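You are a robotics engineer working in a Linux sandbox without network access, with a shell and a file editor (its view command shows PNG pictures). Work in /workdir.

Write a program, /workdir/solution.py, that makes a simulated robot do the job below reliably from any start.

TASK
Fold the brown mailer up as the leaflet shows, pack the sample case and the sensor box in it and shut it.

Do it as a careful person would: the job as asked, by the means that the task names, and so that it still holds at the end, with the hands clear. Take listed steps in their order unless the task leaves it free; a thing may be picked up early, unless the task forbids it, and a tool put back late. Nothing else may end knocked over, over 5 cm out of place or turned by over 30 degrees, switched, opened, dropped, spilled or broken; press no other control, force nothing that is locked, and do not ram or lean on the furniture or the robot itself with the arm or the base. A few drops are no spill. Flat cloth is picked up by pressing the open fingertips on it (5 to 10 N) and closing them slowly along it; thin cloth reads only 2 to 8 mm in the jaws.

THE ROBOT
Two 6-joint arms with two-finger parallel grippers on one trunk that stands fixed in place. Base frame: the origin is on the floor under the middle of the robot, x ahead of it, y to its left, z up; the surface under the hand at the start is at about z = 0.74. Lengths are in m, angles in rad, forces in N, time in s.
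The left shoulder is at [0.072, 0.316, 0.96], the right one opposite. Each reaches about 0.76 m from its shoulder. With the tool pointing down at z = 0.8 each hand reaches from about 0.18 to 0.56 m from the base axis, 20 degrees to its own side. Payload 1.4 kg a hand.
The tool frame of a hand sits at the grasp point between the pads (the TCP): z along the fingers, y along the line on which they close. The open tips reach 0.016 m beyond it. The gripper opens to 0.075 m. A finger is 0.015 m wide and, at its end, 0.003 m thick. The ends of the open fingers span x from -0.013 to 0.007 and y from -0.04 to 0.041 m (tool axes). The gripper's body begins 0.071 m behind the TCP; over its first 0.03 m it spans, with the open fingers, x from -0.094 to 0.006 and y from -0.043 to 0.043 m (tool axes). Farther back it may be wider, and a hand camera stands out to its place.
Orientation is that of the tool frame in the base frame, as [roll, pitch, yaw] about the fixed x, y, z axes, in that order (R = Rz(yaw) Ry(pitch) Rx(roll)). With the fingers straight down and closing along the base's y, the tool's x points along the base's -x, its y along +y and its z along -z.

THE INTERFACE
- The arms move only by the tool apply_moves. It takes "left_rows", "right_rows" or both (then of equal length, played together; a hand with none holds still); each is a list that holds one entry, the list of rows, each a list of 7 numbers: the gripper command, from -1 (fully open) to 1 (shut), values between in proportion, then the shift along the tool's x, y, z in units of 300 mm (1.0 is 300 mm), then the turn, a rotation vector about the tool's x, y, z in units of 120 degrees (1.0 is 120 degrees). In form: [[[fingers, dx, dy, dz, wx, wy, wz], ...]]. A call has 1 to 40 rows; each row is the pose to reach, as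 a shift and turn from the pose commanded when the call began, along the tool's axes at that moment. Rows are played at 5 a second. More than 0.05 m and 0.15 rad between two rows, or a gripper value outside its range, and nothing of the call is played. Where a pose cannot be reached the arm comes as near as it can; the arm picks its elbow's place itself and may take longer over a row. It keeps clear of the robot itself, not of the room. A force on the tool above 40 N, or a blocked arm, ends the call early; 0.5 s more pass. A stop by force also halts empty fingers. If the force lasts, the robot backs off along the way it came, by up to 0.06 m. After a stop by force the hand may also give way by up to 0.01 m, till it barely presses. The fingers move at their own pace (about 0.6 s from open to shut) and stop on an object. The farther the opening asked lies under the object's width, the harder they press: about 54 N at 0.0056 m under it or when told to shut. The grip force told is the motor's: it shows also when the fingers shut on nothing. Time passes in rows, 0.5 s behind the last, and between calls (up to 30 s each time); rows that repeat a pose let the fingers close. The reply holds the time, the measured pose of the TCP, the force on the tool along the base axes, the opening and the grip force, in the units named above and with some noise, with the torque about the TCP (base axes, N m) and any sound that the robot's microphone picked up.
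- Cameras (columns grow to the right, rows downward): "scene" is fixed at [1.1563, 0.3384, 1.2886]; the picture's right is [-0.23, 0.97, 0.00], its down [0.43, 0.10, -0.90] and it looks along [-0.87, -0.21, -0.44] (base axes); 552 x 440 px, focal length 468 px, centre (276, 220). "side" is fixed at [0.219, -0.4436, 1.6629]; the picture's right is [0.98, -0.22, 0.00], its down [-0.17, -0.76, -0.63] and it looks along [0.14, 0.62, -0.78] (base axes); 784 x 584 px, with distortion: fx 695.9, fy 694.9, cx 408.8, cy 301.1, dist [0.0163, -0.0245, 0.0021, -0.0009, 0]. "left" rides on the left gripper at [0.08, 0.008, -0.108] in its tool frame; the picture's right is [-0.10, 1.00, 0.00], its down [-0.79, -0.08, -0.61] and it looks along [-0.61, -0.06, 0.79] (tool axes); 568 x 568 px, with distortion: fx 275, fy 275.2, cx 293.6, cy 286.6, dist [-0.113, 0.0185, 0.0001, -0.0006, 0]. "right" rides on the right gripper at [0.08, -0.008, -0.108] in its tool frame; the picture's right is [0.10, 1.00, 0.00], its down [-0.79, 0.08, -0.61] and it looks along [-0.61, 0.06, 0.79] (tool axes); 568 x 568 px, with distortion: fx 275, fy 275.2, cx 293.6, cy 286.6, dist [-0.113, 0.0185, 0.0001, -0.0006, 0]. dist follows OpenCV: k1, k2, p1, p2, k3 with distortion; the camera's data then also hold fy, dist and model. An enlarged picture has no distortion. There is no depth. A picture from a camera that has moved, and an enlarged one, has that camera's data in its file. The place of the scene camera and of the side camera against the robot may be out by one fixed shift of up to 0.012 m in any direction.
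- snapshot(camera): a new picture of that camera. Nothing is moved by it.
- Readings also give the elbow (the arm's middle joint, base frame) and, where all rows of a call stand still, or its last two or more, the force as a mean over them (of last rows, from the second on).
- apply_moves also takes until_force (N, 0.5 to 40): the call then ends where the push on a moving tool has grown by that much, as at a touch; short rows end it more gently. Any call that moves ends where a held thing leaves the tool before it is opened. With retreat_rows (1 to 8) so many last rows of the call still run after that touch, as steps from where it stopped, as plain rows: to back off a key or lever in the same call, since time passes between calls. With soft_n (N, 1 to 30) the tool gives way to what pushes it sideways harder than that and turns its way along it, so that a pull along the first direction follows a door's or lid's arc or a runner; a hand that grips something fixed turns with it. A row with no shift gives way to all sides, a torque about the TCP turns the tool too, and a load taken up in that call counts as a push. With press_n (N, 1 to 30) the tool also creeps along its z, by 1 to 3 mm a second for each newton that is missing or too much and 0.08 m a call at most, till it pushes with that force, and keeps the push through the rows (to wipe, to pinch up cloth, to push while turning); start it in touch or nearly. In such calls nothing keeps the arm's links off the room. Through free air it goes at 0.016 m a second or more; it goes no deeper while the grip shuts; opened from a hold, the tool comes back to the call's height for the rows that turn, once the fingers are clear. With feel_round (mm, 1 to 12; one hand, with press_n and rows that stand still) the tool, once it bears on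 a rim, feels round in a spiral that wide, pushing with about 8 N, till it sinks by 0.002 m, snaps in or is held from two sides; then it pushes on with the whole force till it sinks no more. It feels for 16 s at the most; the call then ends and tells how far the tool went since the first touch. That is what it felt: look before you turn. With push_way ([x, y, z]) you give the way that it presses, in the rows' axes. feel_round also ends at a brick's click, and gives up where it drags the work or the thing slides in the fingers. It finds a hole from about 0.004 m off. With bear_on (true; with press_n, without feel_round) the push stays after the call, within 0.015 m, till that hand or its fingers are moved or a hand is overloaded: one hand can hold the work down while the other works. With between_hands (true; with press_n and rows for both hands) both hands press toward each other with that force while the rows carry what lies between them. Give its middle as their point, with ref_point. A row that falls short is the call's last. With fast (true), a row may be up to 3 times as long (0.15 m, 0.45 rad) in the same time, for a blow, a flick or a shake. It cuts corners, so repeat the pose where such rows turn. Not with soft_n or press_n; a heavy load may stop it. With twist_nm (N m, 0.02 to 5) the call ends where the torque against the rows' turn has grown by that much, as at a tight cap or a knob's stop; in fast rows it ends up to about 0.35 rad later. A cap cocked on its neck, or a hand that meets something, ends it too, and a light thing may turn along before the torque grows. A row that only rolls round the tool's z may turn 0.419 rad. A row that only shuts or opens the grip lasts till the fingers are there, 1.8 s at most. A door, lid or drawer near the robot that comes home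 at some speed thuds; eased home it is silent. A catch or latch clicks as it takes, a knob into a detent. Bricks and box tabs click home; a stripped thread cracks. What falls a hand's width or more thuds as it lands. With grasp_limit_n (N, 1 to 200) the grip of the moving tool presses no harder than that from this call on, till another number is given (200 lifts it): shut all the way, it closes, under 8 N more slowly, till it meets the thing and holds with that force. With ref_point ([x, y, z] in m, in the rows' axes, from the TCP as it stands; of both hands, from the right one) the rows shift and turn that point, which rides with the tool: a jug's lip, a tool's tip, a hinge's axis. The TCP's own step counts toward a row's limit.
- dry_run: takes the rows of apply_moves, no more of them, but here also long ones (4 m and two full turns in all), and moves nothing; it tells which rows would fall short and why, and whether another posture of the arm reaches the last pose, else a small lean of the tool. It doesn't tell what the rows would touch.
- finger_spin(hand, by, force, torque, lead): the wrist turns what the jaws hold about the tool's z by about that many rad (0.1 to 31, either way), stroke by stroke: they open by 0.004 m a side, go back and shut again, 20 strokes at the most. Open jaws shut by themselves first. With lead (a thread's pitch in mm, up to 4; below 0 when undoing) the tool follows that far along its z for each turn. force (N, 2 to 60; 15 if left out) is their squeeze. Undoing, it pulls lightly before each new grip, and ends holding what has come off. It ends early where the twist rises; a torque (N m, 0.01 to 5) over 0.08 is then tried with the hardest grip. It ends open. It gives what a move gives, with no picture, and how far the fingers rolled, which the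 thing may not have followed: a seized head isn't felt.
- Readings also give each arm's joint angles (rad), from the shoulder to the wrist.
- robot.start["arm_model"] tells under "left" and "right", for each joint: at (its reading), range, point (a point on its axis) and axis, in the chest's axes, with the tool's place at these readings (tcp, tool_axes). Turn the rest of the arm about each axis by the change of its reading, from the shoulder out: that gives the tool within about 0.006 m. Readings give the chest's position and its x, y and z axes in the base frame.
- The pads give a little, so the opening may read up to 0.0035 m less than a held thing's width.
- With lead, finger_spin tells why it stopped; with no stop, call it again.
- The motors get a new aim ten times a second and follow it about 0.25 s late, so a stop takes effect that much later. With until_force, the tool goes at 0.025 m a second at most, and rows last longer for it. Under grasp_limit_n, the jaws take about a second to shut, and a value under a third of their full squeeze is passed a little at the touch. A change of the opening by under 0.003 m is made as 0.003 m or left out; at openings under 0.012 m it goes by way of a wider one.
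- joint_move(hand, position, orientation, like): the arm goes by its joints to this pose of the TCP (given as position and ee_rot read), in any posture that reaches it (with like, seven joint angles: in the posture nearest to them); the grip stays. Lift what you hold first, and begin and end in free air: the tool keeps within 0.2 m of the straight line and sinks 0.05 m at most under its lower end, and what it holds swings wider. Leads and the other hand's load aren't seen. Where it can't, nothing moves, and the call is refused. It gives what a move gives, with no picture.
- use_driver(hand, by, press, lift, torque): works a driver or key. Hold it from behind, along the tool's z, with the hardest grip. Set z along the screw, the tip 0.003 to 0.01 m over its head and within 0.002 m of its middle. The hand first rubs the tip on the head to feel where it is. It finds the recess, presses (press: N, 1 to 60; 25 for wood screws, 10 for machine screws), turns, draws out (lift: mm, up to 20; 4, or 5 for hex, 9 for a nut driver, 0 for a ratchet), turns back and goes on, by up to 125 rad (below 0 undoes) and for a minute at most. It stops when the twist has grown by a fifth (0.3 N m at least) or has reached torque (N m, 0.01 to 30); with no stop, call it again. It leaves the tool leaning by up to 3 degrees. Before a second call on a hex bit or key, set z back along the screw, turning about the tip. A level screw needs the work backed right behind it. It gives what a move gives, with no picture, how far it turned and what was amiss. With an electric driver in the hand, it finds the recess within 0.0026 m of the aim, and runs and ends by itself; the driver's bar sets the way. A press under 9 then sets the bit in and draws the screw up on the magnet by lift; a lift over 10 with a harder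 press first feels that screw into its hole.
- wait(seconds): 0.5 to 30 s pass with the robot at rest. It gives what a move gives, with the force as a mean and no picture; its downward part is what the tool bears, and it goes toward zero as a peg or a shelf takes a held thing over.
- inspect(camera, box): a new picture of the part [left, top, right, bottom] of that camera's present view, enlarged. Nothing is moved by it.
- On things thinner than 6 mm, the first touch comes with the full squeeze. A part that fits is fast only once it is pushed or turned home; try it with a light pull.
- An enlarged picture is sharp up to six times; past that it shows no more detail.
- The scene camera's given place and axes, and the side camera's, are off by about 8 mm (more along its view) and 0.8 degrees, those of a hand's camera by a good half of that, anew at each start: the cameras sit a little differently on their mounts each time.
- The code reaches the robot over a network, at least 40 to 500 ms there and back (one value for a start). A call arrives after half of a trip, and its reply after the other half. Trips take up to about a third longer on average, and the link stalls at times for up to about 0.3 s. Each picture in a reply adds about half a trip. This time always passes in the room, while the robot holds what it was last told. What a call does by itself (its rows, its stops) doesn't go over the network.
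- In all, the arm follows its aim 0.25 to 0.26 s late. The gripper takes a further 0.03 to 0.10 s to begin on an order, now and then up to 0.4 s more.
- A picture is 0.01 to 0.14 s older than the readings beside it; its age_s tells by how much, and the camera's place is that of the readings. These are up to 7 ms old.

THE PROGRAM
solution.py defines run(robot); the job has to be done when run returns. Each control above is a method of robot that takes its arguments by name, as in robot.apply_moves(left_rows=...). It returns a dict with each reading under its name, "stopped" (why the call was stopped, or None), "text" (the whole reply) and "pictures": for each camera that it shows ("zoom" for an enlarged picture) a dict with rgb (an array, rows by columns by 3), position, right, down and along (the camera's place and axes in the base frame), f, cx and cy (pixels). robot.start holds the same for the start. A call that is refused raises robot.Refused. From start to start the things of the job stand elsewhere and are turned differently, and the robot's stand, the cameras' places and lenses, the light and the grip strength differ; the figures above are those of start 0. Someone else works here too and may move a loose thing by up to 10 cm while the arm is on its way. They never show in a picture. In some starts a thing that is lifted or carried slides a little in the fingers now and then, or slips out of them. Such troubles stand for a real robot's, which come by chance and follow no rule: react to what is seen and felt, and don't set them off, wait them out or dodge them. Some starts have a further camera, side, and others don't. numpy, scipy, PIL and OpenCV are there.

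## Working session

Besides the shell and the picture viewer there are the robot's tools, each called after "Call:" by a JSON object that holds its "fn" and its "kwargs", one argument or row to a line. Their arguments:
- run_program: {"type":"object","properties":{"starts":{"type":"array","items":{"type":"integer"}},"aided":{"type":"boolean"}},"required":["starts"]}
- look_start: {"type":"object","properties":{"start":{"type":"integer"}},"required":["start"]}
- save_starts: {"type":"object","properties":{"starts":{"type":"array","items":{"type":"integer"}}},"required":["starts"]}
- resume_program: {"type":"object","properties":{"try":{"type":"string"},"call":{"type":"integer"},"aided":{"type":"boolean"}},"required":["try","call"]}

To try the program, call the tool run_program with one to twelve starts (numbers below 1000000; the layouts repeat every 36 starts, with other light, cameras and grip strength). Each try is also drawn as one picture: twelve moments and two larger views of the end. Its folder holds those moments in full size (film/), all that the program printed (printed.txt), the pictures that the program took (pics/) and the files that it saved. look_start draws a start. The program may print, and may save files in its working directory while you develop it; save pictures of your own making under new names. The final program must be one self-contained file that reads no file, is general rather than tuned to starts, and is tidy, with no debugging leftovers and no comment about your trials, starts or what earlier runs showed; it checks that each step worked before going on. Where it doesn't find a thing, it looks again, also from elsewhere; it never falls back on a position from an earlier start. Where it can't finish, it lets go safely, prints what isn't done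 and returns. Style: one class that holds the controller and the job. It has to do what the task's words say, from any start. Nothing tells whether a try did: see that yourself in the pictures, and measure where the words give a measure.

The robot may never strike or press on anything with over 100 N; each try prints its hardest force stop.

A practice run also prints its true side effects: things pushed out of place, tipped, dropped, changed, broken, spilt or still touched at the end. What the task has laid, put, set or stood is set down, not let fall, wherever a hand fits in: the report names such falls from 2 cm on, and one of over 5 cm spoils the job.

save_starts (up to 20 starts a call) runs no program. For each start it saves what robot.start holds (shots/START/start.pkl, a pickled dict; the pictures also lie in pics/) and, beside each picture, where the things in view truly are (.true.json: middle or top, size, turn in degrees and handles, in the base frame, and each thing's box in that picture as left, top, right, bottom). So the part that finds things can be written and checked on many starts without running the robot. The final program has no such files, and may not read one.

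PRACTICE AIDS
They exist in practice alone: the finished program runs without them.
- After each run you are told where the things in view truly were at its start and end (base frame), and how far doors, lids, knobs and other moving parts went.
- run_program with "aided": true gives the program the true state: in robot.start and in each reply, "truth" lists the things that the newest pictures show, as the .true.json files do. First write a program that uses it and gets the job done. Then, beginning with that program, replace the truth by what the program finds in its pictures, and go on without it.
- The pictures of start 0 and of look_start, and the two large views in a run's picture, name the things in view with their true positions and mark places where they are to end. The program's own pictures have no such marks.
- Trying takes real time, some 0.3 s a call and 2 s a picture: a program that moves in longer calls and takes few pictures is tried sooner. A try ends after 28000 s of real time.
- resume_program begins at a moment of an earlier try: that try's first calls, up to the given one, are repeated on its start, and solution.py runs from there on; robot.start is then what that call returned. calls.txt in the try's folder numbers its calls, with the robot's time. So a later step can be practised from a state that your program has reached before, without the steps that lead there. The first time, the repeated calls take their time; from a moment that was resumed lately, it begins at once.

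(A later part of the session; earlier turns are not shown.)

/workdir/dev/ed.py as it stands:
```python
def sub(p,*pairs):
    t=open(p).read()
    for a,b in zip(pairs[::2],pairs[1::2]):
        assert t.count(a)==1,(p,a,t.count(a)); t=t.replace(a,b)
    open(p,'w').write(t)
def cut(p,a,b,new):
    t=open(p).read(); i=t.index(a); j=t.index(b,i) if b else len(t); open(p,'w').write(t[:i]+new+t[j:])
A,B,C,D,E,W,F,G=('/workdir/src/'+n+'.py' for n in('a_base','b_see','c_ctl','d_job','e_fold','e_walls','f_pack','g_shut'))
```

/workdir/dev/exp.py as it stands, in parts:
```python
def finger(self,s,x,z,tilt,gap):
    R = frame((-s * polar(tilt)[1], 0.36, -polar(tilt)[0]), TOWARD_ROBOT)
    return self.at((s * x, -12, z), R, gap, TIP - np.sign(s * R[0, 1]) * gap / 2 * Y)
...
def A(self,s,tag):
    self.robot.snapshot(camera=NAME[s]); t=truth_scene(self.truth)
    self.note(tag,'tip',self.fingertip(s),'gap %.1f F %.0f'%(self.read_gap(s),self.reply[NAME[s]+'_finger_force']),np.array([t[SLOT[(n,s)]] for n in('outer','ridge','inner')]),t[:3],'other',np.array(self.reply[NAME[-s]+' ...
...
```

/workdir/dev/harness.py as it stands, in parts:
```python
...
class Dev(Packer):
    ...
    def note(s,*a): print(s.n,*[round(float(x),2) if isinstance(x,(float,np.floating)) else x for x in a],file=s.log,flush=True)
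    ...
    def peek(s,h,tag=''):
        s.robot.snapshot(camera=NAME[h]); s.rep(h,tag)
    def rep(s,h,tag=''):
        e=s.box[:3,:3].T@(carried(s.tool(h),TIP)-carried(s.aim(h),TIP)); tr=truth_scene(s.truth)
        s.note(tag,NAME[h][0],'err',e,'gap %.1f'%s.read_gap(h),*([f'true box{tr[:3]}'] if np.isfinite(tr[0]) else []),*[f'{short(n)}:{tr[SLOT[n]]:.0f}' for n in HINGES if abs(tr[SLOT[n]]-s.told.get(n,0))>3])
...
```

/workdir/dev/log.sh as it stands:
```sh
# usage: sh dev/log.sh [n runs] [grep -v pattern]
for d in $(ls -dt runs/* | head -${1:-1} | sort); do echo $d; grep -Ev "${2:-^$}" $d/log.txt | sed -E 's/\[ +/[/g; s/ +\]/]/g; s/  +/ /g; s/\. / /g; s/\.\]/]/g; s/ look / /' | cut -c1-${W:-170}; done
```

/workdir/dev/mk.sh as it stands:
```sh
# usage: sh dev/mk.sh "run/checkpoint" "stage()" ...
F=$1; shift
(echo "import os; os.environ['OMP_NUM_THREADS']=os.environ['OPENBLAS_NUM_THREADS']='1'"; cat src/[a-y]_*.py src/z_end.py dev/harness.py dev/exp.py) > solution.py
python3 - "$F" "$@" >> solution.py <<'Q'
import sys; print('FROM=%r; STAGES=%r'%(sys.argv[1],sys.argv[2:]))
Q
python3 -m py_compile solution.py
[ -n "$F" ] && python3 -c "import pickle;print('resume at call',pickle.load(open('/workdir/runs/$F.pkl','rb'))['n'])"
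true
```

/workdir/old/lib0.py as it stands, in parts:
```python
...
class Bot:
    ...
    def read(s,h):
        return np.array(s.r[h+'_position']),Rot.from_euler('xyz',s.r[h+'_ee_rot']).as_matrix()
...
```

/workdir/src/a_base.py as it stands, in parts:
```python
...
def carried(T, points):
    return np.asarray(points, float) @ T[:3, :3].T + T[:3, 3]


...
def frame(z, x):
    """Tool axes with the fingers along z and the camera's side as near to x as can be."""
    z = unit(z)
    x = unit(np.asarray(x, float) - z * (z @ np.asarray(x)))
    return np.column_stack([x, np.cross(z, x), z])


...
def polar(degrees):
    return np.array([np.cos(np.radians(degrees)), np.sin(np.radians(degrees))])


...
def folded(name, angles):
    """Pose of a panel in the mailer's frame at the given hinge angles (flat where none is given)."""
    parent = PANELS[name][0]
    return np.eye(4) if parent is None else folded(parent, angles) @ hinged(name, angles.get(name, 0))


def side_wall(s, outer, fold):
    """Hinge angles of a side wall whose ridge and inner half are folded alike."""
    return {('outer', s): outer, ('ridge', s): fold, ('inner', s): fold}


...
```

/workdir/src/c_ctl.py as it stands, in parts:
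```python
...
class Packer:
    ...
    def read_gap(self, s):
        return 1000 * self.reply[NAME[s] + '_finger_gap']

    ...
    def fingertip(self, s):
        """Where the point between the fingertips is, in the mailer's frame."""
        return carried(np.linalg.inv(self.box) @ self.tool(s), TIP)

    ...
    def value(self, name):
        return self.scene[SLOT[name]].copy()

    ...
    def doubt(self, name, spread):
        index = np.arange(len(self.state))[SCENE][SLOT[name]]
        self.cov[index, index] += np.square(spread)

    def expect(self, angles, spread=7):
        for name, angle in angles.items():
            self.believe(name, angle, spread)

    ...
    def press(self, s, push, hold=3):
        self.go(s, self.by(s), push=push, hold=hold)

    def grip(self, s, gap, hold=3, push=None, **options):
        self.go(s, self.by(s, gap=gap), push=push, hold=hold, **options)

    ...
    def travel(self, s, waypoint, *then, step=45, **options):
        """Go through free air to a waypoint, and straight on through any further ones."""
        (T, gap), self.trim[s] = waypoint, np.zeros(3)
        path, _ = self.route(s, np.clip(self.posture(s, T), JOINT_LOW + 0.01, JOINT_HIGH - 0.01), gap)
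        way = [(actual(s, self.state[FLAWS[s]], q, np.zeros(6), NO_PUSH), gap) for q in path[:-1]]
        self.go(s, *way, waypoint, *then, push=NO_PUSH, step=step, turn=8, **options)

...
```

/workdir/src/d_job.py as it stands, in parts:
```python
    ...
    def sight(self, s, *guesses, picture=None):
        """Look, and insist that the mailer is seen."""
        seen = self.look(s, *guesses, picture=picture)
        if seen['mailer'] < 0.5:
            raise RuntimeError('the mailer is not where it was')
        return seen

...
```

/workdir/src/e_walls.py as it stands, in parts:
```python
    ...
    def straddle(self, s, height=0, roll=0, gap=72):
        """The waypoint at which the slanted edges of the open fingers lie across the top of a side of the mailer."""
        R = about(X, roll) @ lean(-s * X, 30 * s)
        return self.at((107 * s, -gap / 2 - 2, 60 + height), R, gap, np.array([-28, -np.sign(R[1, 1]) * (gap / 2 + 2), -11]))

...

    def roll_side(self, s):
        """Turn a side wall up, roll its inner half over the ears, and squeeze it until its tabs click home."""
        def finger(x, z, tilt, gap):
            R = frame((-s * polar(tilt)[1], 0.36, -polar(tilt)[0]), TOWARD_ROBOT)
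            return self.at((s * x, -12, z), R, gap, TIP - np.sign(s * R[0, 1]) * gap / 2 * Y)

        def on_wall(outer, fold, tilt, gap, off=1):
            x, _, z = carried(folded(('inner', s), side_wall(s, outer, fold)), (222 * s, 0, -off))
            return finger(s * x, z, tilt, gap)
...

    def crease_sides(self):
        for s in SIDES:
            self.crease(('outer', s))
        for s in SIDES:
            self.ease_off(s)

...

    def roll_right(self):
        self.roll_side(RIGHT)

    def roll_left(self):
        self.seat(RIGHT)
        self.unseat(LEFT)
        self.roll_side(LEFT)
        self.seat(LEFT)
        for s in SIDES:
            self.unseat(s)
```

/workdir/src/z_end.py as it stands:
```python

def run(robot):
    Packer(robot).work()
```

Call:
{"fn": "resume_program", "kwargs": {
  "try": "077_start34",
  "call": 262,
  "aided": true
}}

```text
start 34: the program ran to its end; ended at 594 s after 22 calls; force stops 0; side effects: mailer left front ear is still touched; mailer left back ear is still touched; picture: runs/085_start34/film.png
truly, at the start (base frame, m): brown mailer middle [0.372, 0.141, 0.741], turned -177.0 degrees; sample case middle [0.402, 0.397, 0.749], turned -155.0 degrees; brown mailer inside top [0.372, 0.137, 0.743], turned -177.0 degrees; sensor box middle [0.594, -0.283, 0.75], turned 33.0 degrees; brown mailer front wall middle [0.366, 0.24, 0.741], turned to 0.0 degrees (shut 90.0, open 0.0); brown mailer right front ear middle [0.231, 0.231, 0.741], turned to -0.0 degrees (shut 90.0, open 0.0); brown mailer right outer wall middle [0.231, 0.133, 0.741], turned to -0.0 degrees (shut 90.0, open 0.0); brown mailer right wall top middle [0.195, 0.131, 0.741], turned to -0.0 degrees (shut 90.0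, open 0.0); brown mailer left front ear middle [0.501, 0.246, 0.741], turned to -0.0 degrees (shut 90.0, open 0.0); brown mailer back wall middle [0.377, 0.042, 0.741], turned to -0.0 degrees (shut 90.0, open 0.0); brown mailer left outer wall middle [0.513, 0.149, 0.741], turned to 0.0 degrees (shut 90.0, open 0.0); brown mailer right inner wall middle [0.16, 0.129, 0.741], turned to -0.0 degrees (shut 90.0, open 0.0); brown mailer right back ear middle [0.243, 0.036, 0.741], turned to 0.0 degrees (shut 90.0, open 0.0); brown mailer left wall top middle [0.548, 0.151, 0.741], turned to 0.0 degrees (shut 90.0, open 0.0); brown mailer left back ear middle [0.512, 0.051, 0.741], turned to 0.0 degrees (shut 90.0, open 0.0); brown mailer left inner wall middle [0.584, 0.153, 0.741], turned to 0.0 degrees (shut 90.0, open 0.0)
truly, at the end (base frame, m): brown mailer middle [0.367, -0.006, 0.742], turned -91.0 degrees; sample case middle [0.402, 0.397, 0.749], turned -155.0 degrees; brown mailer inside top [0.371, -0.006, 0.743], turned -91.0 degrees; sensor box middle [0.455, -0.374, 0.75], turned 31.0 degrees; brown mailer right inner wall middle [0.364, -0.127, 0.81], turned to 59.0 degrees (shut 90.0, open 0.0); brown mailer left front ear middle [0.333, 0.101, 0.772], turned to 87.2 degrees (shut 90.0, open 0.0); brown mailer left back ear middle [0.404, 0.095, 0.772], turned to 96.0 degrees (shut 90.0, open 0.0); brown mailer left outer wall middle [0.369, 0.128, 0.762], turned to 39.2 degrees (shut 90.0, open 0.0); brown mailer right lid wing middle [0.429, -0.128, 0.873], turned to -1.4 degrees (shut 90.0, open 0.0); brown mailer right back ear middle [0.4, -0.112, 0.772], turned to 88.4 degrees (shut 90.0, open 0.0); brown mailer right front ear middle [0.328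, -0.111, 0.772], turned to 87.7 degrees (shut 90.0, open 0.0); brown mailer right wall top middle [0.364, -0.156, 0.794], turned to 48.9 degrees (shut 90.0, open 0.0); brown mailer left wall top middle [0.37, 0.156, 0.785], turned to 0.7 degrees (shut 90.0, open 0.0); brown mailer right outer wall middle [0.364, -0.136, 0.766], turned to 48.6 degrees (shut 90.0, open 0.0); brown mailer front wall middle [0.301, -0.004, 0.774], turned to 90.7 degrees (shut 90.0, open 0.0); brown mailer lid middle [0.431, -0.007, 0.871], turned to -1.4 degrees (shut 90.0, open 0.0)
truly, parts that move: brown mailer front wall turns from 90 (shut) to 0 (open) degrees: 0 at the start, 0 to 91.2 on the way, 90.7 at the end; brown mailer right front ear turns from 90 (shut) to 0 (open) degrees: -0 at the start, -0 to 89.6 on the way, 87.7 at the end; brown mailer right outer wall turns from 90 (shut) to 0 (open) degrees: -0 at the start, -0 to 90 on the way, 48.6 at the end; brown mailer right wall top turns from 90 (shut) to 0 (open) degrees: -0 at the start, -0 to 97.8 on the way, 48.9 at the end; brown mailer left front ear turns from 90 (shut) to 0 (open) degrees: -0 at the start, -0 to 87.6 on the way, 87.2 at the end; brown mailer back wall turns from 90 (shut) to 0 (open) degrees: -0 at the start, -0 to 91.6 on the way, 91.6 at the end; brown mailer left outer wall turns from 90 (shut) to 0 (open) degrees: 0 at the start, 0 to 39.2 on the way, 39.2 at the end; brown mailer right inner wall turns from 90 (shut) to 0 (open) degrees: -0 at the start, -0 to 110.2 on the way, 59 at the end
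```

```bash
cd /workdir && W=80 sh dev/log.sh 1
```

```text
runs/085_start34
262 == latch8(1)
265 shut tip [104.8 -14.6 15.2] gap 8.4 F 44 [90 69.9 110.2] [366 -6 -91] other 
267 30 tip [104.8 -14.3 14.2] gap 29.6 F 1 [89.2 73.2 96.8] [366 -6 -91] other [
269 up tip [69.7 -2.6 78.8] gap 63.6 F 0 [50.6 53.1 59.7] [366 -6 -91] other [-5
271 at tip [66.6 -0.3 71.9] gap 63.2 F 0 [48.6 53.1 67] [367 -6 -91] other [-5.5
273 8 tip [66 -1 69.8] gap 63.2 F 0 [49.5 46 74.2] [367 -6 -91] other [-3.5 -3.9
273 [-3.1, -2.7, 17.3]
275 14 tip [66.1 -2 69.5] gap 63.2 F 0 [49.9 42.9 77.3] [367 -6 -91] other [-3.7
275 [-0.6, -3.5, 21.8]
277 20 tip [66.5 -5.7 64.8] gap 63.2 F 0 [50.2 40.9 79.2] [367 -6 -91] other [-3
277 [-1.5, -1.9, 25.0]
279 26 tip [66.5 -5.1 64.6] gap 63.2 F 0 [50.5 38.4 81.7] [367 -6 -91] other [-3
279 [-2.1, 0.2, 30.2]
281 32 tip [65 -6.3 64] gap 63.2 F 0 [50.8 36.2 84] [367 -6 -91] other [-3.9 -2.
281 [-0.9, -0.3, 34.5]
284 off tip [66.8 1.7 97.4] gap 63.6 F 0 [48.6 48.9 59] [367 -6 -91] other [-4.8
284 CHECKPOINT latch81 t 593.8 real 49 cpu 1
```

```bash
cd /workdir && cat >> dev/exp.py <<'Q'
def shut(self,s,z=24):
    f=lambda *a:finger(self,s,*a)
    self.go(s, f(86,44,0,36), f(84,z,0,39), step=5, push=-3*Z)
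    self.go(s, f(89,z,0,31), f(93,z,0,23), f(105,z,0,0),step=30,hold=5,push=NO_PUSH); A(self,s,'shut')
def slide(self,s):
    g=self.read_gap(s)
    for d,F in ((0.2,16),(-0.4,24),(-1.0,32)):
        self.grip(s,g+d,hold=4); A(self,s,d)
        self.press(s,-F*Z,hold=5); A(self,s,F); self.note(self.reply[NAME[s]+'_force'])
        self.press(s,NO_PUSH); self.grip(s,0,hold=4)
Dev.shut=shut; Dev.slide=slide
Q
sed -i 's/polar(tilt)\[1\], 0.36, -polar/polar(tilt)[1], 0.36 if z>45 else 0.2, -polar/' dev/exp.py
sh dev/mk.sh "077_start34/level1" "shut(1)" "slide(1)"
```

```text
resume at call 262
```

Call:
{"fn": "resume_program", "kwargs": {
  "try": "077_start34",
  "call": 262,
  "aided": true
}}

```text
start 34: the program ran to its end; ended at 593 s after 21 calls; force stops 0; side effects: mailer right side is still touched; mailer right inner is still touched; mailer left front ear is still touched; mailer lid is still touched; mailer left back ear is still touched; picture: runs/086_start34/film.png
truly, at the start (base frame, m): brown mailer middle [0.372, 0.141, 0.741], turned -177.0 degrees; sample case middle [0.402, 0.397, 0.749], turned -155.0 degrees; brown mailer inside top [0.372, 0.137, 0.743], turned -177.0 degrees; sensor box middle [0.594, -0.283, 0.75], turned 33.0 degrees; brown mailer front wall middle [0.366, 0.24, 0.741], turned to 0.0 degrees (shut 90.0, open 0.0); brown mailer right front ear middle [0.231, 0.231, 0.741], turned to -0.0 degrees (shut 90.0, open 0.0); brown mailer right outer wall middle [0.231, 0.133, 0.741], turned to -0.0 degrees (shut 90.0, open 0.0); brown mailer right wall top middle [0.195, 0.131, 0.741], turned to -0.0 degrees (shut 90.0, open 0.0); brown mailer left front ear middle [0.501, 0.246, 0.741], turned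 to -0.0 degrees (shut 90.0, open 0.0); brown mailer back wall middle [0.377, 0.042, 0.741], turned to -0.0 degrees (shut 90.0, open 0.0); brown mailer left outer wall middle [0.513, 0.149, 0.741], turned to 0.0 degrees (shut 90.0, open 0.0); brown mailer right inner wall middle [0.16, 0.129, 0.741], turned to -0.0 degrees (shut 90.0, open 0.0); brown mailer right back ear middle [0.243, 0.036, 0.741], turned to 0.0 degrees (shut 90.0, open 0.0); brown mailer left wall top middle [0.548, 0.151, 0.741], turned to 0.0 degrees (shut 90.0, open 0.0); brown mailer left back ear middle [0.512, 0.051, 0.741], turned to 0.0 degrees (shut 90.0, open 0.0); brown mailer left inner wall middle [0.584, 0.153, 0.741], turned to 0.0 degrees (shut 90.0, open 0.0)
truly, at the end (base frame, m): brown mailer middle [0.367, -0.006, 0.744], turned -91.0 degrees; sample case middle [0.402, 0.397, 0.749], turned -155.0 degrees; brown mailer inside top [0.371, -0.006, 0.745], turned -91.0 degrees; sensor box middle [0.455, -0.374, 0.75], turned 31.0 degrees; brown mailer right outer wall middle [0.364, -0.114, 0.779], turned to 89.7 degrees (shut 90.0, open 0.0); brown mailer right inner wall middle [0.365, -0.107, 0.78], turned to 99.4 degrees (shut 90.0, open 0.0); brown mailer right front ear middle [0.329, -0.11, 0.777], turned to 89.6 degrees (shut 90.0, open 0.0); brown mailer right wall top middle [0.364, -0.11, 0.812], turned to 81.0 degrees (shut 90.0, open 0.0); brown mailer left front ear middle [0.333, 0.102, 0.772], turned to 87.7 degrees (shut 90.0, open 0.0); brown mailer left back ear middle [0.405, 0.096, 0.772], turned to 95.9 degrees (shut 90.0, open 0.0); brown mailer left outer wall middle [0.37, 0.128, 0.762], turned to 39.1 degrees (shut 90.0, open 0.0); brown mailer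 left wall top middle [0.37, 0.156, 0.784], turned to 0.7 degrees (shut 90.0, open 0.0); brown mailer front wall middle [0.301, -0.004, 0.776], turned to 91.2 degrees (shut 90.0, open 0.0); brown mailer back wall middle [0.433, -0.007, 0.777], turned to 91.1 degrees (shut 90.0, open 0.0); brown mailer left lid wing middle [0.446, 0.117, 0.871], turned to 0.3 degrees (shut 90.0, open 0.0); brown mailer left inner wall middle [0.371, 0.184, 0.806], turned to 0.8 degrees (shut 90.0, open 0.0)
truly, parts that move: brown mailer front wall turns from 90 (shut) to 0 (open) degrees: 0 at the start, 0 to 91.2 on the way, 91.2 at the end; brown mailer right front ear turns from 90 (shut) to 0 (open) degrees: -0 at the start, -0 to 89.6 on the way, 89.6 at the end; brown mailer right outer wall turns from 90 (shut) to 0 (open) degrees: -0 at the start, -0 to 90 on the way, 89.7 at the end; brown mailer right wall top turns from 90 (shut) to 0 (open) degrees: -0 at the start, -0 to 97.8 on the way, 81 at the end; brown mailer left front ear turns from 90 (shut) to 0 (open) degrees: -0 at the start, -0 to 87.7 on the way, 87.7 at the end; brown mailer back wall turns from 90 (shut) to 0 (open) degrees: -0 at the start, -0 to 91.2 on the way, 91.1 at the end; brown mailer left outer wall turns from 90 (shut) to 0 (open) degrees: 0 at the start, 0 to 39.1 on the way, 39.1 at the end; brown mailer right inner wall turns from 90 (shut) to 0 (open) degrees: -0 at the start, -0 to 110.6 on the way, 99.4 at the end
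```

```bash
cd /workdir && W=80 sh dev/log.sh 1
```

```text
runs/086_start34
262 == shut(1)
265 shut tip [104.8 -12.6 22.4] gap 8.4 F 45 [90 69.5 110.6] [366 -6 -91] other 
265 CHECKPOINT shut1 t 570.9 real 11 cpu 0
265 == slide(1)
267 0.2 tip [105.3 -13.1 21.2] gap 8.8 F 16 [90 69.8 110.3] [366 -6 -91] other [
269 16 tip [103.4 -13.6 20.3] gap 9.0 F 16 [89.9 73.8 106.4] [366 -6 -91] other 
269 [0.9, 1.3, 17.0]
273 -0.4 tip [104.9 -11.6 21.1] gap 8.4 F 59 [89.9 74.5 105.7] [366 -6 -91] othe
275 24 tip [105.2 -15.8 18.3] gap 8.4 F 59 [89.9 74.6 105.7] [366 -6 -91] other 
275 [0.4, 1.6, 24.1]
279 -1.0 tip [105.1 -12.2 21.3] gap 9.0 F 15 [89.9 74.5 105.7] [366 -6 -91] othe
280 > heard: click, click
281 32 tip [105.6 -17.9 5.7] gap 9.2 F 17 [89.7 80.9 99.4] [366 -6 -91] other [-
281 [0.4, 2.6, 22.1]
283 CHECKPOINT slide1 t 593.2 real 56 cpu 1
```

```bash
cd /workdir && cat src/d_job.py
```

```text
    # ------------------------------------------------------------ finding things

    def attempt(self, what, act, tries=3):
        """Do a step, and after a mishap let go, find the mailer again and repeat it."""
        for _ in range(tries):
            try:
                return act()
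            except RuntimeError as mishap:
                print(f'{what}: {mishap}')
                self.let_go()
                self.find_mailer()
        raise RuntimeError('could not ' + what)

    def let_go(self):
        """Open the fingers a little, draw both hands back and take them out of the way."""
        for s in SIDES:
            if self.headroom(s, self.joints[s], self.gap[s]) < 25:
                self.grip(s, max(self.gap[s], min(self.read_gap(s) + 14, OPEN)), push=NO_PUSH, grasp_limit_n=200)
                self.go(s, self.by(s, (0, 0, 15), back=50))
        for s in sorted(SIDES, key=lambda t: self.route(t, self.posture(t, self.rest(t)[0]), self.gap[t])[1]):
            self.retire(s)

    def overview(self, sides=SIDES, aside=0):
        """Pictures of the whole table."""
        pictures = []
        for s in sides:
            for eye, target, roll in (((330, -400, 380), (470, -500, 0), -40), ((270, -300, 380), (380, -350, 0), 40),
                                      ((330, -200, 380), (470, 100, 0), 40), ((330, -200, 380), (470, -50, 0), -40)):
                eye, target = np.multiply(eye, (1, s, 1)), np.multiply(target, (1, s, 1))
                self.travel(s, self.viewpoint(s, eye - aside * (X / 2 + Z), target, s * roll))
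                pictures.append(self.shoot(s))
            self.retire(s)
        return pictures

    def search(self, thing, pictures, middle, spread):
        return hunt(self.views(pictures), marks(thing, self.scene), middle, spread, self.table if thing in ITEMS else None)

    def sight(self, s, *guesses, picture=None):
        """Look, and insist that the mailer is seen."""
        seen = self.look(s, *guesses, picture=picture)
        if seen['mailer'] < 0.5:
            raise RuntimeError('the mailer is not where it was')
        return seen

    def find_mailer(self):
        """With the hands at rest, find where the mailer has got to and how it is folded."""
        self.doubt('mailer', NUDGED)
        for aside in (None, 0, 60):
            if aside is not None:
                place, _ = self.search('mailer', self.overview(aside=aside), self.value('mailer'), (160, 160, 60))
                self.believe('mailer', place, (10, 10, 3))
            if min([self.look(s)['mailer'] for s in SIDES]) > 0.55:
                return
        raise RuntimeError('cannot find the mailer')

    def survey(self):
        """Find the flat blank, the items, and the free part of the table."""
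        self.let_go()
        pictures = [picture for s in SIDES for picture in self.find_blank(s)]
        self.table = table_map(self.views(pictures), self.box)
        x, y, _ = TABLE_CELLS.transpose(2, 0, 1)
        self.depth = min(x[(self.table < 8) & (abs(y) < 150) & (x > 600)], default=900) + 4
        self.note('depth',self.depth)
        for item in ITEMS:
            self.find_item(item, pictures)

    def find_blank(self, s):
        """Find the flat blank with a hand whose flaws are not known yet, and learn them roughly."""
        for aside in (0, 40, 80):
            pictures, state, cov = self.overview([s], aside), self.state.copy(), self.cov.copy()
            place, score = self.search('blank', pictures, (420, 50, 0), (260, 400, 180))
            self.note('blank',place,score)
            self.believe('mailer', place, (30, 30, 5))
            pictures.sort(key=lambda picture: -shade(self.views([picture]), 'card', carried(self.box, OUTLINE))[1].sum())
            if min([self.look(s, picture=picture)['mailer'] for picture in pictures][:2]) > 0.6:
                self.attempt('measure the hands against the blank', lambda: self.calibrate(s, 3))
                return pictures
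            self.state, self.cov = state, cov
        raise RuntimeError('cannot find the mailer')

    def calibrate(self, s, count):
        """Look at the flat blank in varied postures, to learn where the hand and its camera truly are."""
        rng, middle, offers = np.random.default_rng(0), carried(self.box, (0, 60, 0)), []
        for _ in range(3000):
            R = lean(np.r_[polar(rng.uniform(0, 360)), 0], rng.uniform(-35, 5), -s * rng.uniform(-10, 40))
            sight = R @ unit(TIP - self.mount[s][:3, 3] + 15 * X)
            T = pose(R, middle - sight * rng.uniform(230, 330) - R @ self.mount[s][:3, 3])
            q = self.posture(s, T)
            if len(offers) < 50 and leeway(q) > 0.08 and self.headroom(s, q, OPEN) > 30:
                offers.append((T, q))
            if len(offers) == 50:
                break
        chosen, tips = offers[:1], 0
        while chosen and len(chosen) < count:
            chosen.append(max(offers, key=lambda offer: min(np.linalg.norm(offer[1] - q) for _, q in chosen)))
        while chosen:
            T, _ = chosen.pop(int(np.argmin([abs(q - self.joints[s]).max() for _, q in chosen])))
            self.travel(s, (T, OPEN))
            picture = self.shoot(s)
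            tips += self.find_fingertips(s, picture)
            if self.look(s, picture=picture)['mailer'] < 0.5:
                raise RuntimeError('the mailer is not where it was')
        self.retire(s)
        if tips < 2:
            raise RuntimeError('the fingertips did not show')

    def find_item(self, item, pictures=()):
        for aside in (None, 0, 40, 80)[not pictures:]:
            pictures = pictures if aside is None else self.overview(aside=aside)
            place, score = self.search(item, pictures, (480, 50, 0), (350, 680, 180))
            self.note(item,place,score)
            if score > 0.55:
                return self.believe(item, (*place, 0), (6, 6, 6, 0.01))
        raise RuntimeError('cannot find the ' + item)

    # ------------------------------------------------------------ handling the items

    def grasps(self, item):
        """Ways to take an item across its width, as hand and tool pose in the item's frame, the upright first."""
        ways = grid(SIDES, SIDES, (0, 12, -12, 24, -24, 36, -36), (0, 6, -6, 12, -12), (0, 15, -15, 30, -30))
        for s, flip, along, across, offset in sorted(ways, key=lambda w: abs(w[2:]) @ (1, 3, 0.7)):
            R = lean(flip * X, along, across)
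            low = (ITEMS[item][1] / 2 + 10) * abs(R[2, 1]) + 6 * abs(R[2, 0])
            yield int(s), pose(R, np.array([offset, 0, max(5, 2 + low)]) - R @ TIP)

    def grasp(self, item, upright=False):
        """The best grasp within reach for an item where it lies, or None."""
        place = planar(*self.value(item))
        for s, hold in self.grasps(item):
            if upright and hold[2, 2] > -0.999:
                return None
            if all(self.reachable(s, pose(p=z * Z) @ place @ hold, OPEN) for z in (0, 45)):
                return s, hold
        return None

    def pick(self, item, upright=False):
        """Take an item off the table; gives the hand and the tool's pose in the item's frame."""
        for _ in range(6):
            way = self.grasp(item, upright) or self.grasp(item)
            if way is None:
                raise RuntimeError(f'the {item} is out of reach')
            (s, hold), before = way, self.value(item)
            if self.headroom(-s, self.joints[-s], self.gap[-s]) < 60:
                self.retire(-s)
            self.travel(s, (pose(p=45 * Z) @ planar(*before) @ hold, OPEN))
            self.doubt(item, (5, 5, 4, 0))
            if (self.look(s)[item] or 0) < 0.6:
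                place, score = self.search(item, [self.shoot(s)], before[:3], (130, 130, 180))
                self.note(item,'near',place,score)
                self.believe(item, (*place, 0), (6, 6, 6, 0.01)) if score > 0.55 else self.find_item(item)
            elif np.linalg.norm(self.value(item) - before) < 12:
                T = planar(*self.value(item)) @ hold
                self.go(s, (pose(p=28 * Z) @ T, OPEN), (T, OPEN), step=7, hold=2)
                self.grip(s, 0, hold=6, grasp_limit_n=12)
                self.rep(s,'grasp')
                if self.holds(s, item):
                    self.forget(item)
                    return s, hold
                self.grip(s, OPEN, grasp_limit_n=200)
                self.go(s, self.by(s, (0, 0, 45)))
        raise RuntimeError('cannot grasp the ' + item)

    def holds(self, s, item):
        return abs(self.read_gap(s) - ITEMS[item][1]) < 6

    def carry(self, s, item, *way, **options):
        self.go(s, *[(T, 0) for T in way], **options)
        if not self.holds(s, item):
            self.grip(s, OPEN, grasp_limit_n=200)
            self.go(s, self.by(s, (0, 0, 60)))
            self.retire(s)
            self.find_item(item)
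            raise RuntimeError(f'the {item} slipped out')

    def slide_plan(self, goal):
        """Poses of the blank on its way to a goal; a long turn is made where the table has most room."""
        now = self.value('mailer')
        turn = wrapped(goal[2] - now[2])
        start, end = (carried(planar(*place), PIVOT)[:2] for place in (now, goal))
        stops = [np.r_[start, now[2]], np.r_[end, now[2] + turn]]
        if abs(turn) > 35:
            middle = min(end[0], self.depth - 295), end[1]
            first = min(np.linalg.norm(middle - start) / 5, abs(turn) - 30) * np.sign(turn)
            stops[1:1] = np.r_[middle, now[2] + first], np.r_[middle, now[2] + turn - 25 * np.sign(turn)]
        path = [stops[0], *[p for a, b in zip(stops[:-1], stops[1:])
                            for p in np.linspace(a, b, int(abs((b - a) / (25, 25, 7)).max()) + 2)[1:]]]
        return [planar(*place) @ pose(p=-PIVOT) for place in path]

    def clear_away(self, item):
        """Set an item down out of the blank's way, where it can be taken with an upright hand."""
        outline = np.vstack([OUTLINE, grid((-200, 200), (-95, 95), [0])])
        swept = np.vstack([carried(T, outline)[:, :2] for T in self.slide_plan((self.flat_x, 0, -90))]
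                          + [grid(range(260, 500, 20), (-265, 265))])

        def spare(place):
            corners = carried(planar(*place), grid((-1, 0, 1), (-1, 1), [0]) * ITEMS[item] / 2)[:, :2]
            return np.linalg.norm(swept[:, None] - corners, axis=2).min(), sample(self.table, table_cell(corners)).min()

        if spare(self.value(item))[0] > 35 and self.grasp(item, upright=True):
            return
        s, hold = self.pick(item)
        here = self.aim(s)
        places = grid(range(240, 600, 20), -s * np.arange(240, 560, 15), range(0, 360, 30))
        room = np.array([spare(place) for place in places])
        far = np.linalg.norm(places[:, :2] - SHOULDER[s][:2], axis=1)
        merit = np.minimum(np.minimum(room[:, 0], 3 * room[:, 1] - 30), 65) - np.maximum(far - 420, 0) / 2
        turned = abs(wrapped(places[:, 2] - flat(here @ np.linalg.inv(hold))[2]))
        merit -= np.linalg.norm(places[:, :2] - here[:2, 3], axis=1) / 40 + turned / 30
        for place in places[np.argsort(-merit)]:
            T = planar(*place) @ hold
            way = [pose(p=30 * Z) @ stepped(here, between(here, T) * k) for k in (0, 0.33, 0.67, 1)]
            if all(self.reachable(s, P, 50) for P in [T] + way[1:]):
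                break
        self.note('park',place,*spare(place))
        self.carry(s, item, way[0], step=10)
        self.carry(s, item, *way[1:])
        self.carry(s, item, pose(p=-Z) @ T, step=5)
        self.grip(s, OPEN, grasp_limit_n=200)
        self.believe(item, (*place, 0), (6, 6, 6, 0.01))
        self.go(s, self.by(s, (0, 0, 60)))
        if (self.look(s)[item] or 0) < 0.5:
            self.find_item(item)
        self.retire(s)

    @property
    def flat_x(self):
        """How far from the robot the flat blank is worked on: its lid must stay short of what stands behind."""
        return max(np.clip(self.depth - 332, 325, 390), self.depth - 440)

    @property
    def wall_x(self):
        """How far from the robot the front wall is raised."""
        return max(390, self.flat_x)

    @property
    def tray_x(self):
        """How far from the robot the side walls are rolled: the floor must lie wholly on the table."""
        return max(365, self.depth - 464)

    def prepare(self):
        for item in ITEMS:
            self.attempt('clear the ' + item, lambda: self.clear_away(item))
```

```bash
cd /workdir && sed -n '1,/def plan_haul/p' src/e_fold.py; grep -n "    def " src/e_fold.py | tail -7; sed -n '/def place_blank/,$p' src/e_fold.py
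```

```text
    # ------------------------------------------------------------ the flat blank

    def holder(self, s, busy, line=0, aside=45):
        """A waypoint for pressing the blank down near a line y = const, with room for the other hand, or None."""
        def pressing(x, y, out, ahead, roll):
            R = lean(about(Z, s * roll) @ -X, ahead, -s * out)
            return pose(R, carried(self.box, (x, y, CARD)) + 7 * np.hypot(*R[:2, 2]) * Z - R @ TIP), 0

        def ways(waypoint):
            return {s: [(pose(p=45 * Z) @ waypoint[0], 0), waypoint, self.strained(s, waypoint, -28 * Z)], -s: busy}

        spots = np.vstack([grid((-80, -45, 0, 45, 80), (-98, -45, 0, 45, 98, 165)), grid((-140, 140), (-40, 0, 40))])
        usual = -aside * s * self.box[1, :2]
        spots = [(x, y, np.linalg.norm(usual - (x, y))) for x, y in spots if abs(y - line) < 95
                 and leeway(self.posture(s, pressing(x, y, 20, 0, 0)[0])) > -0.25]
        variants = sorted(itertools.product(spots, (20, 30, 10, 40, 0), (0, -15, 15, -30), (0, -45, 45)),
                          key=lambda v: v[0][2] / 4 + abs(v[1] - 20) + abs(v[2]) + abs(v[3]) / 3)
        return self.choose((pressing(x, y, *rest) for (x, y, _), *rest in variants), ways, 30)

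    def bear_down(self, s, waypoint, force):
        self.travel(s, (pose(p=25 * Z) @ waypoint[0], 0))
        self.go(s, waypoint, step=6, hold=0)
        self.press(s, -force * Z)

    def ease_off(self, s, height=45):
        if self.push[s].any():
            self.press(s, NO_PUSH, hold=2)
            self.go(s, self.by(s, height * Z), hold=0)

    def prying(self, panel, flip, lean_by):
        """Waypoints of the outer of the open fingers for each phase of creasing an ear or a side wall."""
        (hinge, edge, radius, slant, top, *_), out = CREASES[panel], panel[1] * X

        def arc(angle, radius, tilt=5, z=0):
            (cos, sin), R = polar(angle), lean(flip * TOWARD_ROBOT, panel[1] * tilt, lean_by)
            point = hinge + radius * (cos * out + sin * Z) + (z + 5 * abs(R[1, 2])) * Z
            return self.at(point, R, OPEN, TIP + np.sign(R[:, 1] @ out) * OPEN / 2 * Y)

        low, sweep = 1600 / edge, [arc(angle, radius, slant, 3 + slant / 10) for angle in np.linspace(0, top, 10)]
        return {'hover': [arc(self.value(panel) / 2, edge + 16, z=30)],
                'touch': [arc(0, edge + 12, z=12), arc(0, edge + 9, z=-1), arc(0, edge, z=-1)],
                'lift': [arc(low / 2, edge), arc(low, edge)],
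                'bend': [arc(angle, edge) for angle in np.linspace(low, 38, 4)[1:]],
                'sweep': [arc(35, edge + 25), arc(15, edge + 25, slant), arc(0, edge + 15, slant, 8), *sweep],
                'leave': [*sweep[-2:4:-1], arc(50, edge + 15, slant), arc(55, edge + 30, 15, 10)]}

    def plan_crease(self, panel):
        """Hand, its phases and the other hand's hold for creasing a panel where the blank lies, or None."""
        def busy(phases):
            return [*phases['hover'], phases['touch'][-1], *phases['sweep'][1:3], phases['sweep'][-1]]

        hinge = CREASES[panel][0]
        for s in sorted(SIDES, key=lambda t: np.linalg.norm(SHOULDER[t] - carried(self.box, hinge * (1.4, 1, 0)))):
            ways = (self.prying(panel, flip, lean_by) for lean_by in (0, 10, -10, 20, -20, 30, -30) for flip in SIDES)
            phases = self.choose(ways, lambda phases: {s: busy(phases)})
            held = self.push[-s].any() and abs(self.fingertip(-s)[1] - hinge[1]) < 102
            if phases and held and self.spare({s: busy(phases), -s: [self.by(-s)]}) > 20:
                return s, phases, self.by(-s)
            hold = phases and self.holder(-s, busy(phases), hinge[1])
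            if hold:
                return s, phases, hold
        return None

    def crease(self, panel):
        """While one hand holds the blank down, lift an ear or a side wall by its edge and bend it over till it stays up."""
        out, (*_, least, rest) = panel[1] * X, CREASES[panel]
        for force in least + np.array([0, 1.5, 3, 0]):
            if self.value(panel) > 0.75 * rest:
                return
            plan = self.plan_crease(panel)
            if plan is None:
                raise RuntimeError(f'the {panel[0]} is out of reach')
            s, phases, hold = plan
            before = np.linalg.inv(self.box)
            if not (self.push[-s].any() and np.allclose(hold[0], self.aim(-s))):
                for t in SIDES:
                    self.ease_off(t)
                self.approach({s: self.shifted(*phases['hover'], 30 * Z), -s: self.shifted(hold, 25 * Z)})
                self.sight(-s)
                self.bear_down(-s, (self.box @ before @ hold[0], 0), 28)
            self.travel(s, *phases['hover'])
            self.doubt('mailer', NUDGED)
            self.sight(s)
            phases = {name: [(self.box @ before @ T, gap) for T, gap in way] for name, way in phases.items()}
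            if self.value(panel) < 10:
                self.go(s, *phases['touch'], step=3, hold=0)
                self.press(s, -force * out - 2 * Z)
                self.rep(s,'edge')
                if self.lag(s) @ out < -10:
                    raise RuntimeError('the finger missed the edge, or the blank slid')
                self.go(s, *phases['lift'], push=-force * (out + 0.2 * Z), step=8, hold=0)
                self.go(s, *phases['bend'], push=-2.5 * out, step=8)
                self.rep(s,'pried')
            self.go(s, *phases['sweep'][:3], push=NO_PUSH, hold=0)
            self.go(s, *phases['sweep'][3:], step=10)
            self.rep(s,'swept')
            self.go(s, *phases['leave'], step=15)
            self.expect({panel: rest}, 8)
            self.doubt(PANELS[panel][0] if panel in EARS else ('ridge', panel[1]), 1 if panel in EARS else 5)
            self.sight(s, {}, {panel: rest / 2}, {panel: 5})
        if self.value(panel) < 0.75 * rest:
            raise RuntimeError(f'the {panel[0]} does not stay up')

    def by_ear(self, ear, lean_by, flip=1, depth=35, along=35):
        """Waypoints, by the angles of the ear and its wall, for a hand that pinches an ear from its free end."""
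        wall, s = ear[0].split()[0], ear[1]
        point = s * (105 + depth), (66.5 + along) * (1 if wall == 'back' else -1)
        way = np.array([-s, -1]) * polar(lean_by)

        def pinch(angle, wall_angle=0, gap=0, back=0):
            return self.pinching(ear, {wall: wall_angle, ear: angle}, point, way, (0, -flip), gap, back)

        return pinch

    def take(self, s, pinch, *angles, back=45):
        """Close the fingers on a panel, after a look from just short of it."""
        self.travel(s, pinch(*angles, 56, back))
        self.doubt('mailer', NUDGED / 2)
        self.sight(s)
        self.go(s, pinch(*angles, 56), step=10, hold=0)
        self.go(s, pinch(*angles), hold=4)
        self.rep(s,'pinch')
        self.check_pinch(s)

    def check_pinch(self, s):
        if not 0.8 < self.read_gap(s) < 5:
            raise RuntimeError('the fingers missed the card')

    def release(self, s, waypoint, gap=56, back=45):
        self.go(s, waypoint, step=10, hold=0)
        self.go(s, (waypoint[0], gap), push=NO_PUSH, hold=3)
        self.go(s, self.by(s, back=back))

    def along(self, way, poses):
        """Waypoints that keep their place on the mailer while it goes through poses."""
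        return [(pose_ @ np.linalg.inv(self.box) @ T, gap) for (T, gap), pose_ in zip(way, poses)]

    def toward(self, x, count):
        """Poses of the mailer on its way to lying square before the robot, x away."""
        now = self.value('mailer')
        return [planar(*place) for place in np.linspace(now, (x, 0, now[2] + wrapped(-90 - now[2])), count + 1)[1:]]

    def haul(self, ways, poses, **options):
        """Take the mailer, which the hands pinch, through poses on the table, and the hands through waypoints on it."""
        self.move({s: self.along(way, poses) for s, way in ways.items()}, **{'step': 14, 'turn': 4, **options})
        self.state[SCENE][:3] = flat(poses[-1])
        self.doubt('mailer', NUDGED * 1.5)

    def plan_haul(self, plan):
144:    def haul(self, ways, poses, **options):
150:    def plan_haul(self, plan):
169:    def shoves(self, goal):
189:    def shove(self, goal):
192:            def trailing(s, tilt, roll):
213:    def place_blank(self):
244:    def crease_ears(self):
    def place_blank(self):
        """Bring the flat blank before the robot with its lid pointing away, leading it by a raised ear."""
        goal = np.array([self.flat_x, 0, -90])
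        for _ in range(16):
            miss = self.value('mailer') - goal
            if abs(miss[0]) < 7 and abs(miss[1]) < 12 and abs(wrapped(miss[2])) < 2.5:
                return
            self.tell=False
            plan = self.slide_plan(goal)
            for t in SIDES:
                self.ease_off(t)
            offer = self.plan_haul(plan)
            if offer is None:
                self.note('shove',self.value('mailer'))
                self.shove(plan[:7][-1])
                continue
            ear, s, pinch, angle, count = offer
            self.tell=True; self.note('haul',ear,s,angle,count,len(self.slide_plan(goal)))
            self.crease(ear)
            for t in SIDES:
                self.ease_off(t)
            self.retire(-s)
            self.take(s, pinch, 75, 0)
            self.go(s, pinch(angle), hold=0)
            self.haul({s: [pinch(angle)] * count}, self.slide_plan(goal)[:count], hold=2)
            self.rep(s,'hauled')
            self.release(s, pinch(angle))
            self.doubt(ear, 5)
            self.sight(s)
        raise RuntimeError('the blank does not come into place')

    def crease_ears(self):
        for ear in EARS:
            self.crease(ear)
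        for s in SIDES:
            self.ease_off(s)
```

```bash
cd /workdir && python3 - <<'Q'
exec(open('dev/ed.py').read())
cut(W,"    def roll_side(self, s):","    def crease_sides(self):",'''    def astride(self, s, x, z, tilt, gap):
        """The waypoint that has the inner fingertip at x, z over a side of the mailer, the wrist tilted outward."""
        R = frame((-s * polar(tilt)[1], 0.3, -polar(tilt)[0]), TOWARD_ROBOT)
        return self.at((s * x, -15, z), R, gap, TIP - np.sign(s * R[0, 1]) * gap / 2 * Y)

    def roll_side(self, s):
        """Turn a side wall up and roll its inner half over the ears; pressing close to the ridge folds that first."""
        def finger(*where):
            return self.astride(s, *where)

        def on_wall(outer, fold, tilt, gap, off=1):
            x, _, z = carried(folded(('inner', s), side_wall(s, outer, fold)), (198 * s, 0, -off))
            return finger(s * x, z, tilt, gap)

        self.travel(s, finger(215, 170, 20, 45))
        self.doubt('mailer', NUDGED / 2)
        self.sight(s)
        if self.value(('ridge', s)) + self.value(('inner', s)) < 50:
            self.go(s, finger(225, 90, 42, 45), step=30, hold=0)
            self.go(s, on_wall(self.value(('outer', s)), 7, 42, 45, 8), step=15, hold=0)
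            self.go(s, on_wall(65, 10, 32, 45), on_wall(80, 14, 24, 45), on_wall(91, 20, 18, 45), step=8)
            self.rep(s,'upright')
            self.go(s, *[on_wall(91, fold, 15, 40) for fold in (28, 36, 45)], step=6, push=(-3 * s, 0, -4))
            self.rep(s,'level')
            self.go(s, on_wall(91, 52, 12, 38), on_wall(91, 60, 12, 38), step=4, push=-6 * Z)
        else:
            self.go(s, finger(125, 140, 42, OPEN), finger(118, 85, 42, OPEN), hold=0)
            self.go(s, finger(95, 86, 42, OPEN), finger(56, 102, 42, OPEN), step=8)
            self.peek(s,'upright')
            self.go(s, finger(78, 66, 15, 38), step=6, push=-2 * Z)
        self.rep(s,'past')
        self.go(s, finger(86, 48, 5, 36), finger(84, 24, 0, 39), step=4, push=-5 * Z)
        self.rep(s,'deep')

    def push_tabs(self, s):
        """Squeeze a rolled side wall together, bear down, and ease the grip till the pads drag its tabs home."""
        self.go(s, self.astride(s, 89, 24, 0, 31), self.astride(s, 93, 24, 0, 23), self.astride(s, 105, 24, 0, 0),
                step=30, hold=5, push=NO_PUSH)
        self.peek(s,'shut')
        for _ in range(3):
            if self.read_gap(s) > 9.8:
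                self.grip(s, self.read_gap(s) + 5, hold=2)
                self.grip(s, 0, hold=5)
                self.rep(s,'again')
        self.heard = ''
        self.press(s, -31 * Z, hold=4)
        height = self.fingertip(s)[2]
        self.note(self.reply[NAME[s]+'_force'],height)
        for force in (16, 12, 8):
            if 'click' not in self.heard and self.fingertip(s)[2] > height - 5:
                self.grip(s, 0, hold=5, grasp_limit_n=force)
                self.peek(s,force); self.note(self.reply[NAME[s]+'_force'],self.reply[NAME[s]+'_finger_force'],self.fingertip(s)[2])
        self.go(s, self.astride(s, 105, self.fingertip(s)[2], 0, 0), push=NO_PUSH, hold=2)
        self.grip(s, 30, grasp_limit_n=200)
        self.go(s, self.astride(s, 90, 95, 0, 30), hold=0)

    def seat(self, s):
        """Bear down on a rolled side wall, which presses its tabs home and holds the mailer."""
        self.travel(s, self.straddle(s, 40, gap=64), self.straddle(s, 22, gap=64))
        self.go(s, self.straddle(s, 8, gap=64), step=5, hold=0)
        self.press(s, -26 * Z, hold=4)
        self.peek(s,'seat'); self.note(self.reply[NAME[s]+'_force'])

    def unseat(self, s):
        self.press(s, NO_PUSH)
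        self.go(s, self.by(s, (0, -10, 50)), self.by(s, (40 * s, -20, 100)))

    def latch(self, s):
        """Roll a side wall in and lock it, while the other hand holds the mailer."""
        for _ in range(3):
            self.roll_side(s)
            self.push_tabs(s)
            self.expect(side_wall(s, 90, 90), 3)
            self.expect({(ear, s): 90 for ear in ('front ear', 'back ear')}, 1)
            self.seat(s)
            self.unseat(s)
            self.sight(s, {}, side_wall(s, 48, 54))
            if self.value(('outer', s)) > 80:
                return
        raise RuntimeError(f'the {NAME[s]} side wall does not stay locked')

''')
cut(W,"    def roll_right(self):",None,'''    def roll_right(self):
        self.latch(RIGHT)

    def roll_left(self):
        self.seat(RIGHT)
        self.unseat(LEFT)
        self.latch(LEFT)
        self.unseat(RIGHT)
''')
open('dev/exp.py','w').write('')
Q
sh dev/mk.sh "074_start34/stand_walls" "roll_right()" "roll_left()"
```

```text
resume at call 251
```

Call:
{"fn": "resume_program", "kwargs": {
  "try": "074_start34",
  "call": 251,
  "aided": true
}}

```text
start 34: the program ran to its end; ended at 750 s after 107 calls; force stops 0; side effects: none; picture: runs/087_start34/film.png
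truly, at the start (base frame, m): brown mailer middle [0.372, 0.141, 0.741], turned -177.0 degrees; sample case middle [0.402, 0.397, 0.749], turned -155.0 degrees; brown mailer inside top [0.372, 0.137, 0.743], turned -177.0 degrees; sensor box middle [0.594, -0.283, 0.75], turned 33.0 degrees; brown mailer front wall middle [0.366, 0.24, 0.741], turned to 0.0 degrees (shut 90.0, open 0.0); brown mailer right front ear middle [0.231, 0.231, 0.741], turned to -0.0 degrees (shut 90.0, open 0.0); brown mailer right outer wall middle [0.231, 0.133, 0.741], turned to -0.0 degrees (shut 90.0, open 0.0); brown mailer right wall top middle [0.195, 0.131, 0.741], turned to -0.0 degrees (shut 90.0, open 0.0); brown mailer left front ear middle [0.501, 0.246, 0.741], turned to -0.0 degrees (shut 90.0, open 0.0); brown mailer back wall middle [0.377, 0.042, 0.741], turned to -0.0 degrees (shut 90.0, open 0.0); brown mailer left outer wall middle [0.513, 0.149, 0.741], turned to 0.0 degrees (shut 90.0, open 0.0); brown mailer right inner wall middle [0.16, 0.129, 0.741], turned to -0.0 degrees (shut 90.0, open 0.0); brown mailer right back ear middle [0.243, 0.036, 0.741], turned to 0.0 degrees (shut 90.0, open 0.0); brown mailer left wall top middle [0.548, 0.151, 0.741], turned to 0.0 degrees (shut 90.0, open 0.0); brown mailer left back ear middle [0.512, 0.051, 0.741], turned to 0.0 degrees (shut 90.0, open 0.0); brown mailer left inner wall middle [0.584, 0.153, 0.741], turned to 0.0 degrees (shut 90.0, open 0.0)
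truly, at the end (base frame, m): brown mailer middle [0.368, -0.004, 0.741], turned -91.0 degrees; sample case middle [0.402, 0.397, 0.749], turned -155.0 degrees; brown mailer inside top [0.372, -0.004, 0.743], turned -91.0 degrees; sensor box middle [0.455, -0.374, 0.75], turned 31.0 degrees; brown mailer right lid wing middle [0.439, -0.127, 0.872], turned to 3.7 degrees (shut 90.0, open 0.0); brown mailer left lid wing middle [0.447, 0.116, 0.872], turned to 0.3 degrees (shut 90.0, open 0.0); brown mailer left wall top middle [0.37, 0.101, 0.806], turned to 93.1 degrees (shut 90.0, open 0.0); brown mailer right wall top middle [0.365, -0.109, 0.806], turned to 93.6 degrees (shut 90.0, open 0.0); brown mailer left outer wall middle [0.37, 0.105, 0.774], turned to 89.6 degrees (shut 90.0, open 0.0); brown mailer left front ear middle [0.333, 0.102, 0.773], turned to 89.6 degrees (shut 90.0, open 0.0); brown mailer left inner wall middle [0.37, 0.098, 0.774], turned to 86.3 degrees (shut 90.0, open 0.0); brown mailer right outer wall middle [0.365, -0.112, 0.774], turned to 89.6 degrees (shut 90.0, open 0.0); brown mailer right inner wall middle [0.365, -0.105, 0.774], turned to 85.7 degrees (shut 90.0, open 0.0); brown mailer right front ear middle [0.328, -0.108, 0.773], turned to 89.6 degrees (shut 90.0, open 0.0); brown mailer left back ear middle [0.407, 0.1, 0.773], turned to 89.6 degrees (shut 90.0, open 0.0); brown mailer lid middle [0.444, -0.006, 0.871], turned to -6.9 degrees (shut 90.0, open 0.0)
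truly, parts that move: brown mailer front wall turns from 90 (shut) to 0 (open) degrees: 0 at the start, 0 to 92 on the way, 89.3 at the end; brown mailer right front ear turns from 90 (shut) to 0 (open) degrees: -0 at the start, -0 to 90 on the way, 89.6 at the end; brown mailer right outer wall turns from 90 (shut) to 0 (open) degrees: -0 at the start, -0 to 90.4 on the way, 89.6 at the end; brown mailer right wall top turns from 90 (shut) to 0 (open) degrees: -0 at the start, -0 to 97.9 on the way, 93.6 at the end; brown mailer left front ear turns from 90 (shut) to 0 (open) degrees: -0 at the start, -0 to 90 on the way, 89.6 at the end; brown mailer back wall turns from 90 (shut) to 0 (open) degrees: -0 at the start, -0 to 92 on the way, 89.3 at the end; brown mailer left outer wall turns from 90 (shut) to 0 (open) degrees: 0 at the start, 0 to 90.4 on the way, 89.6 at the end; brown mailer right inner wall turns from 90 (shut) to 0 (open) degrees: -0 at the start, -0 to 114.4 on the way, 85.7 at the end
```

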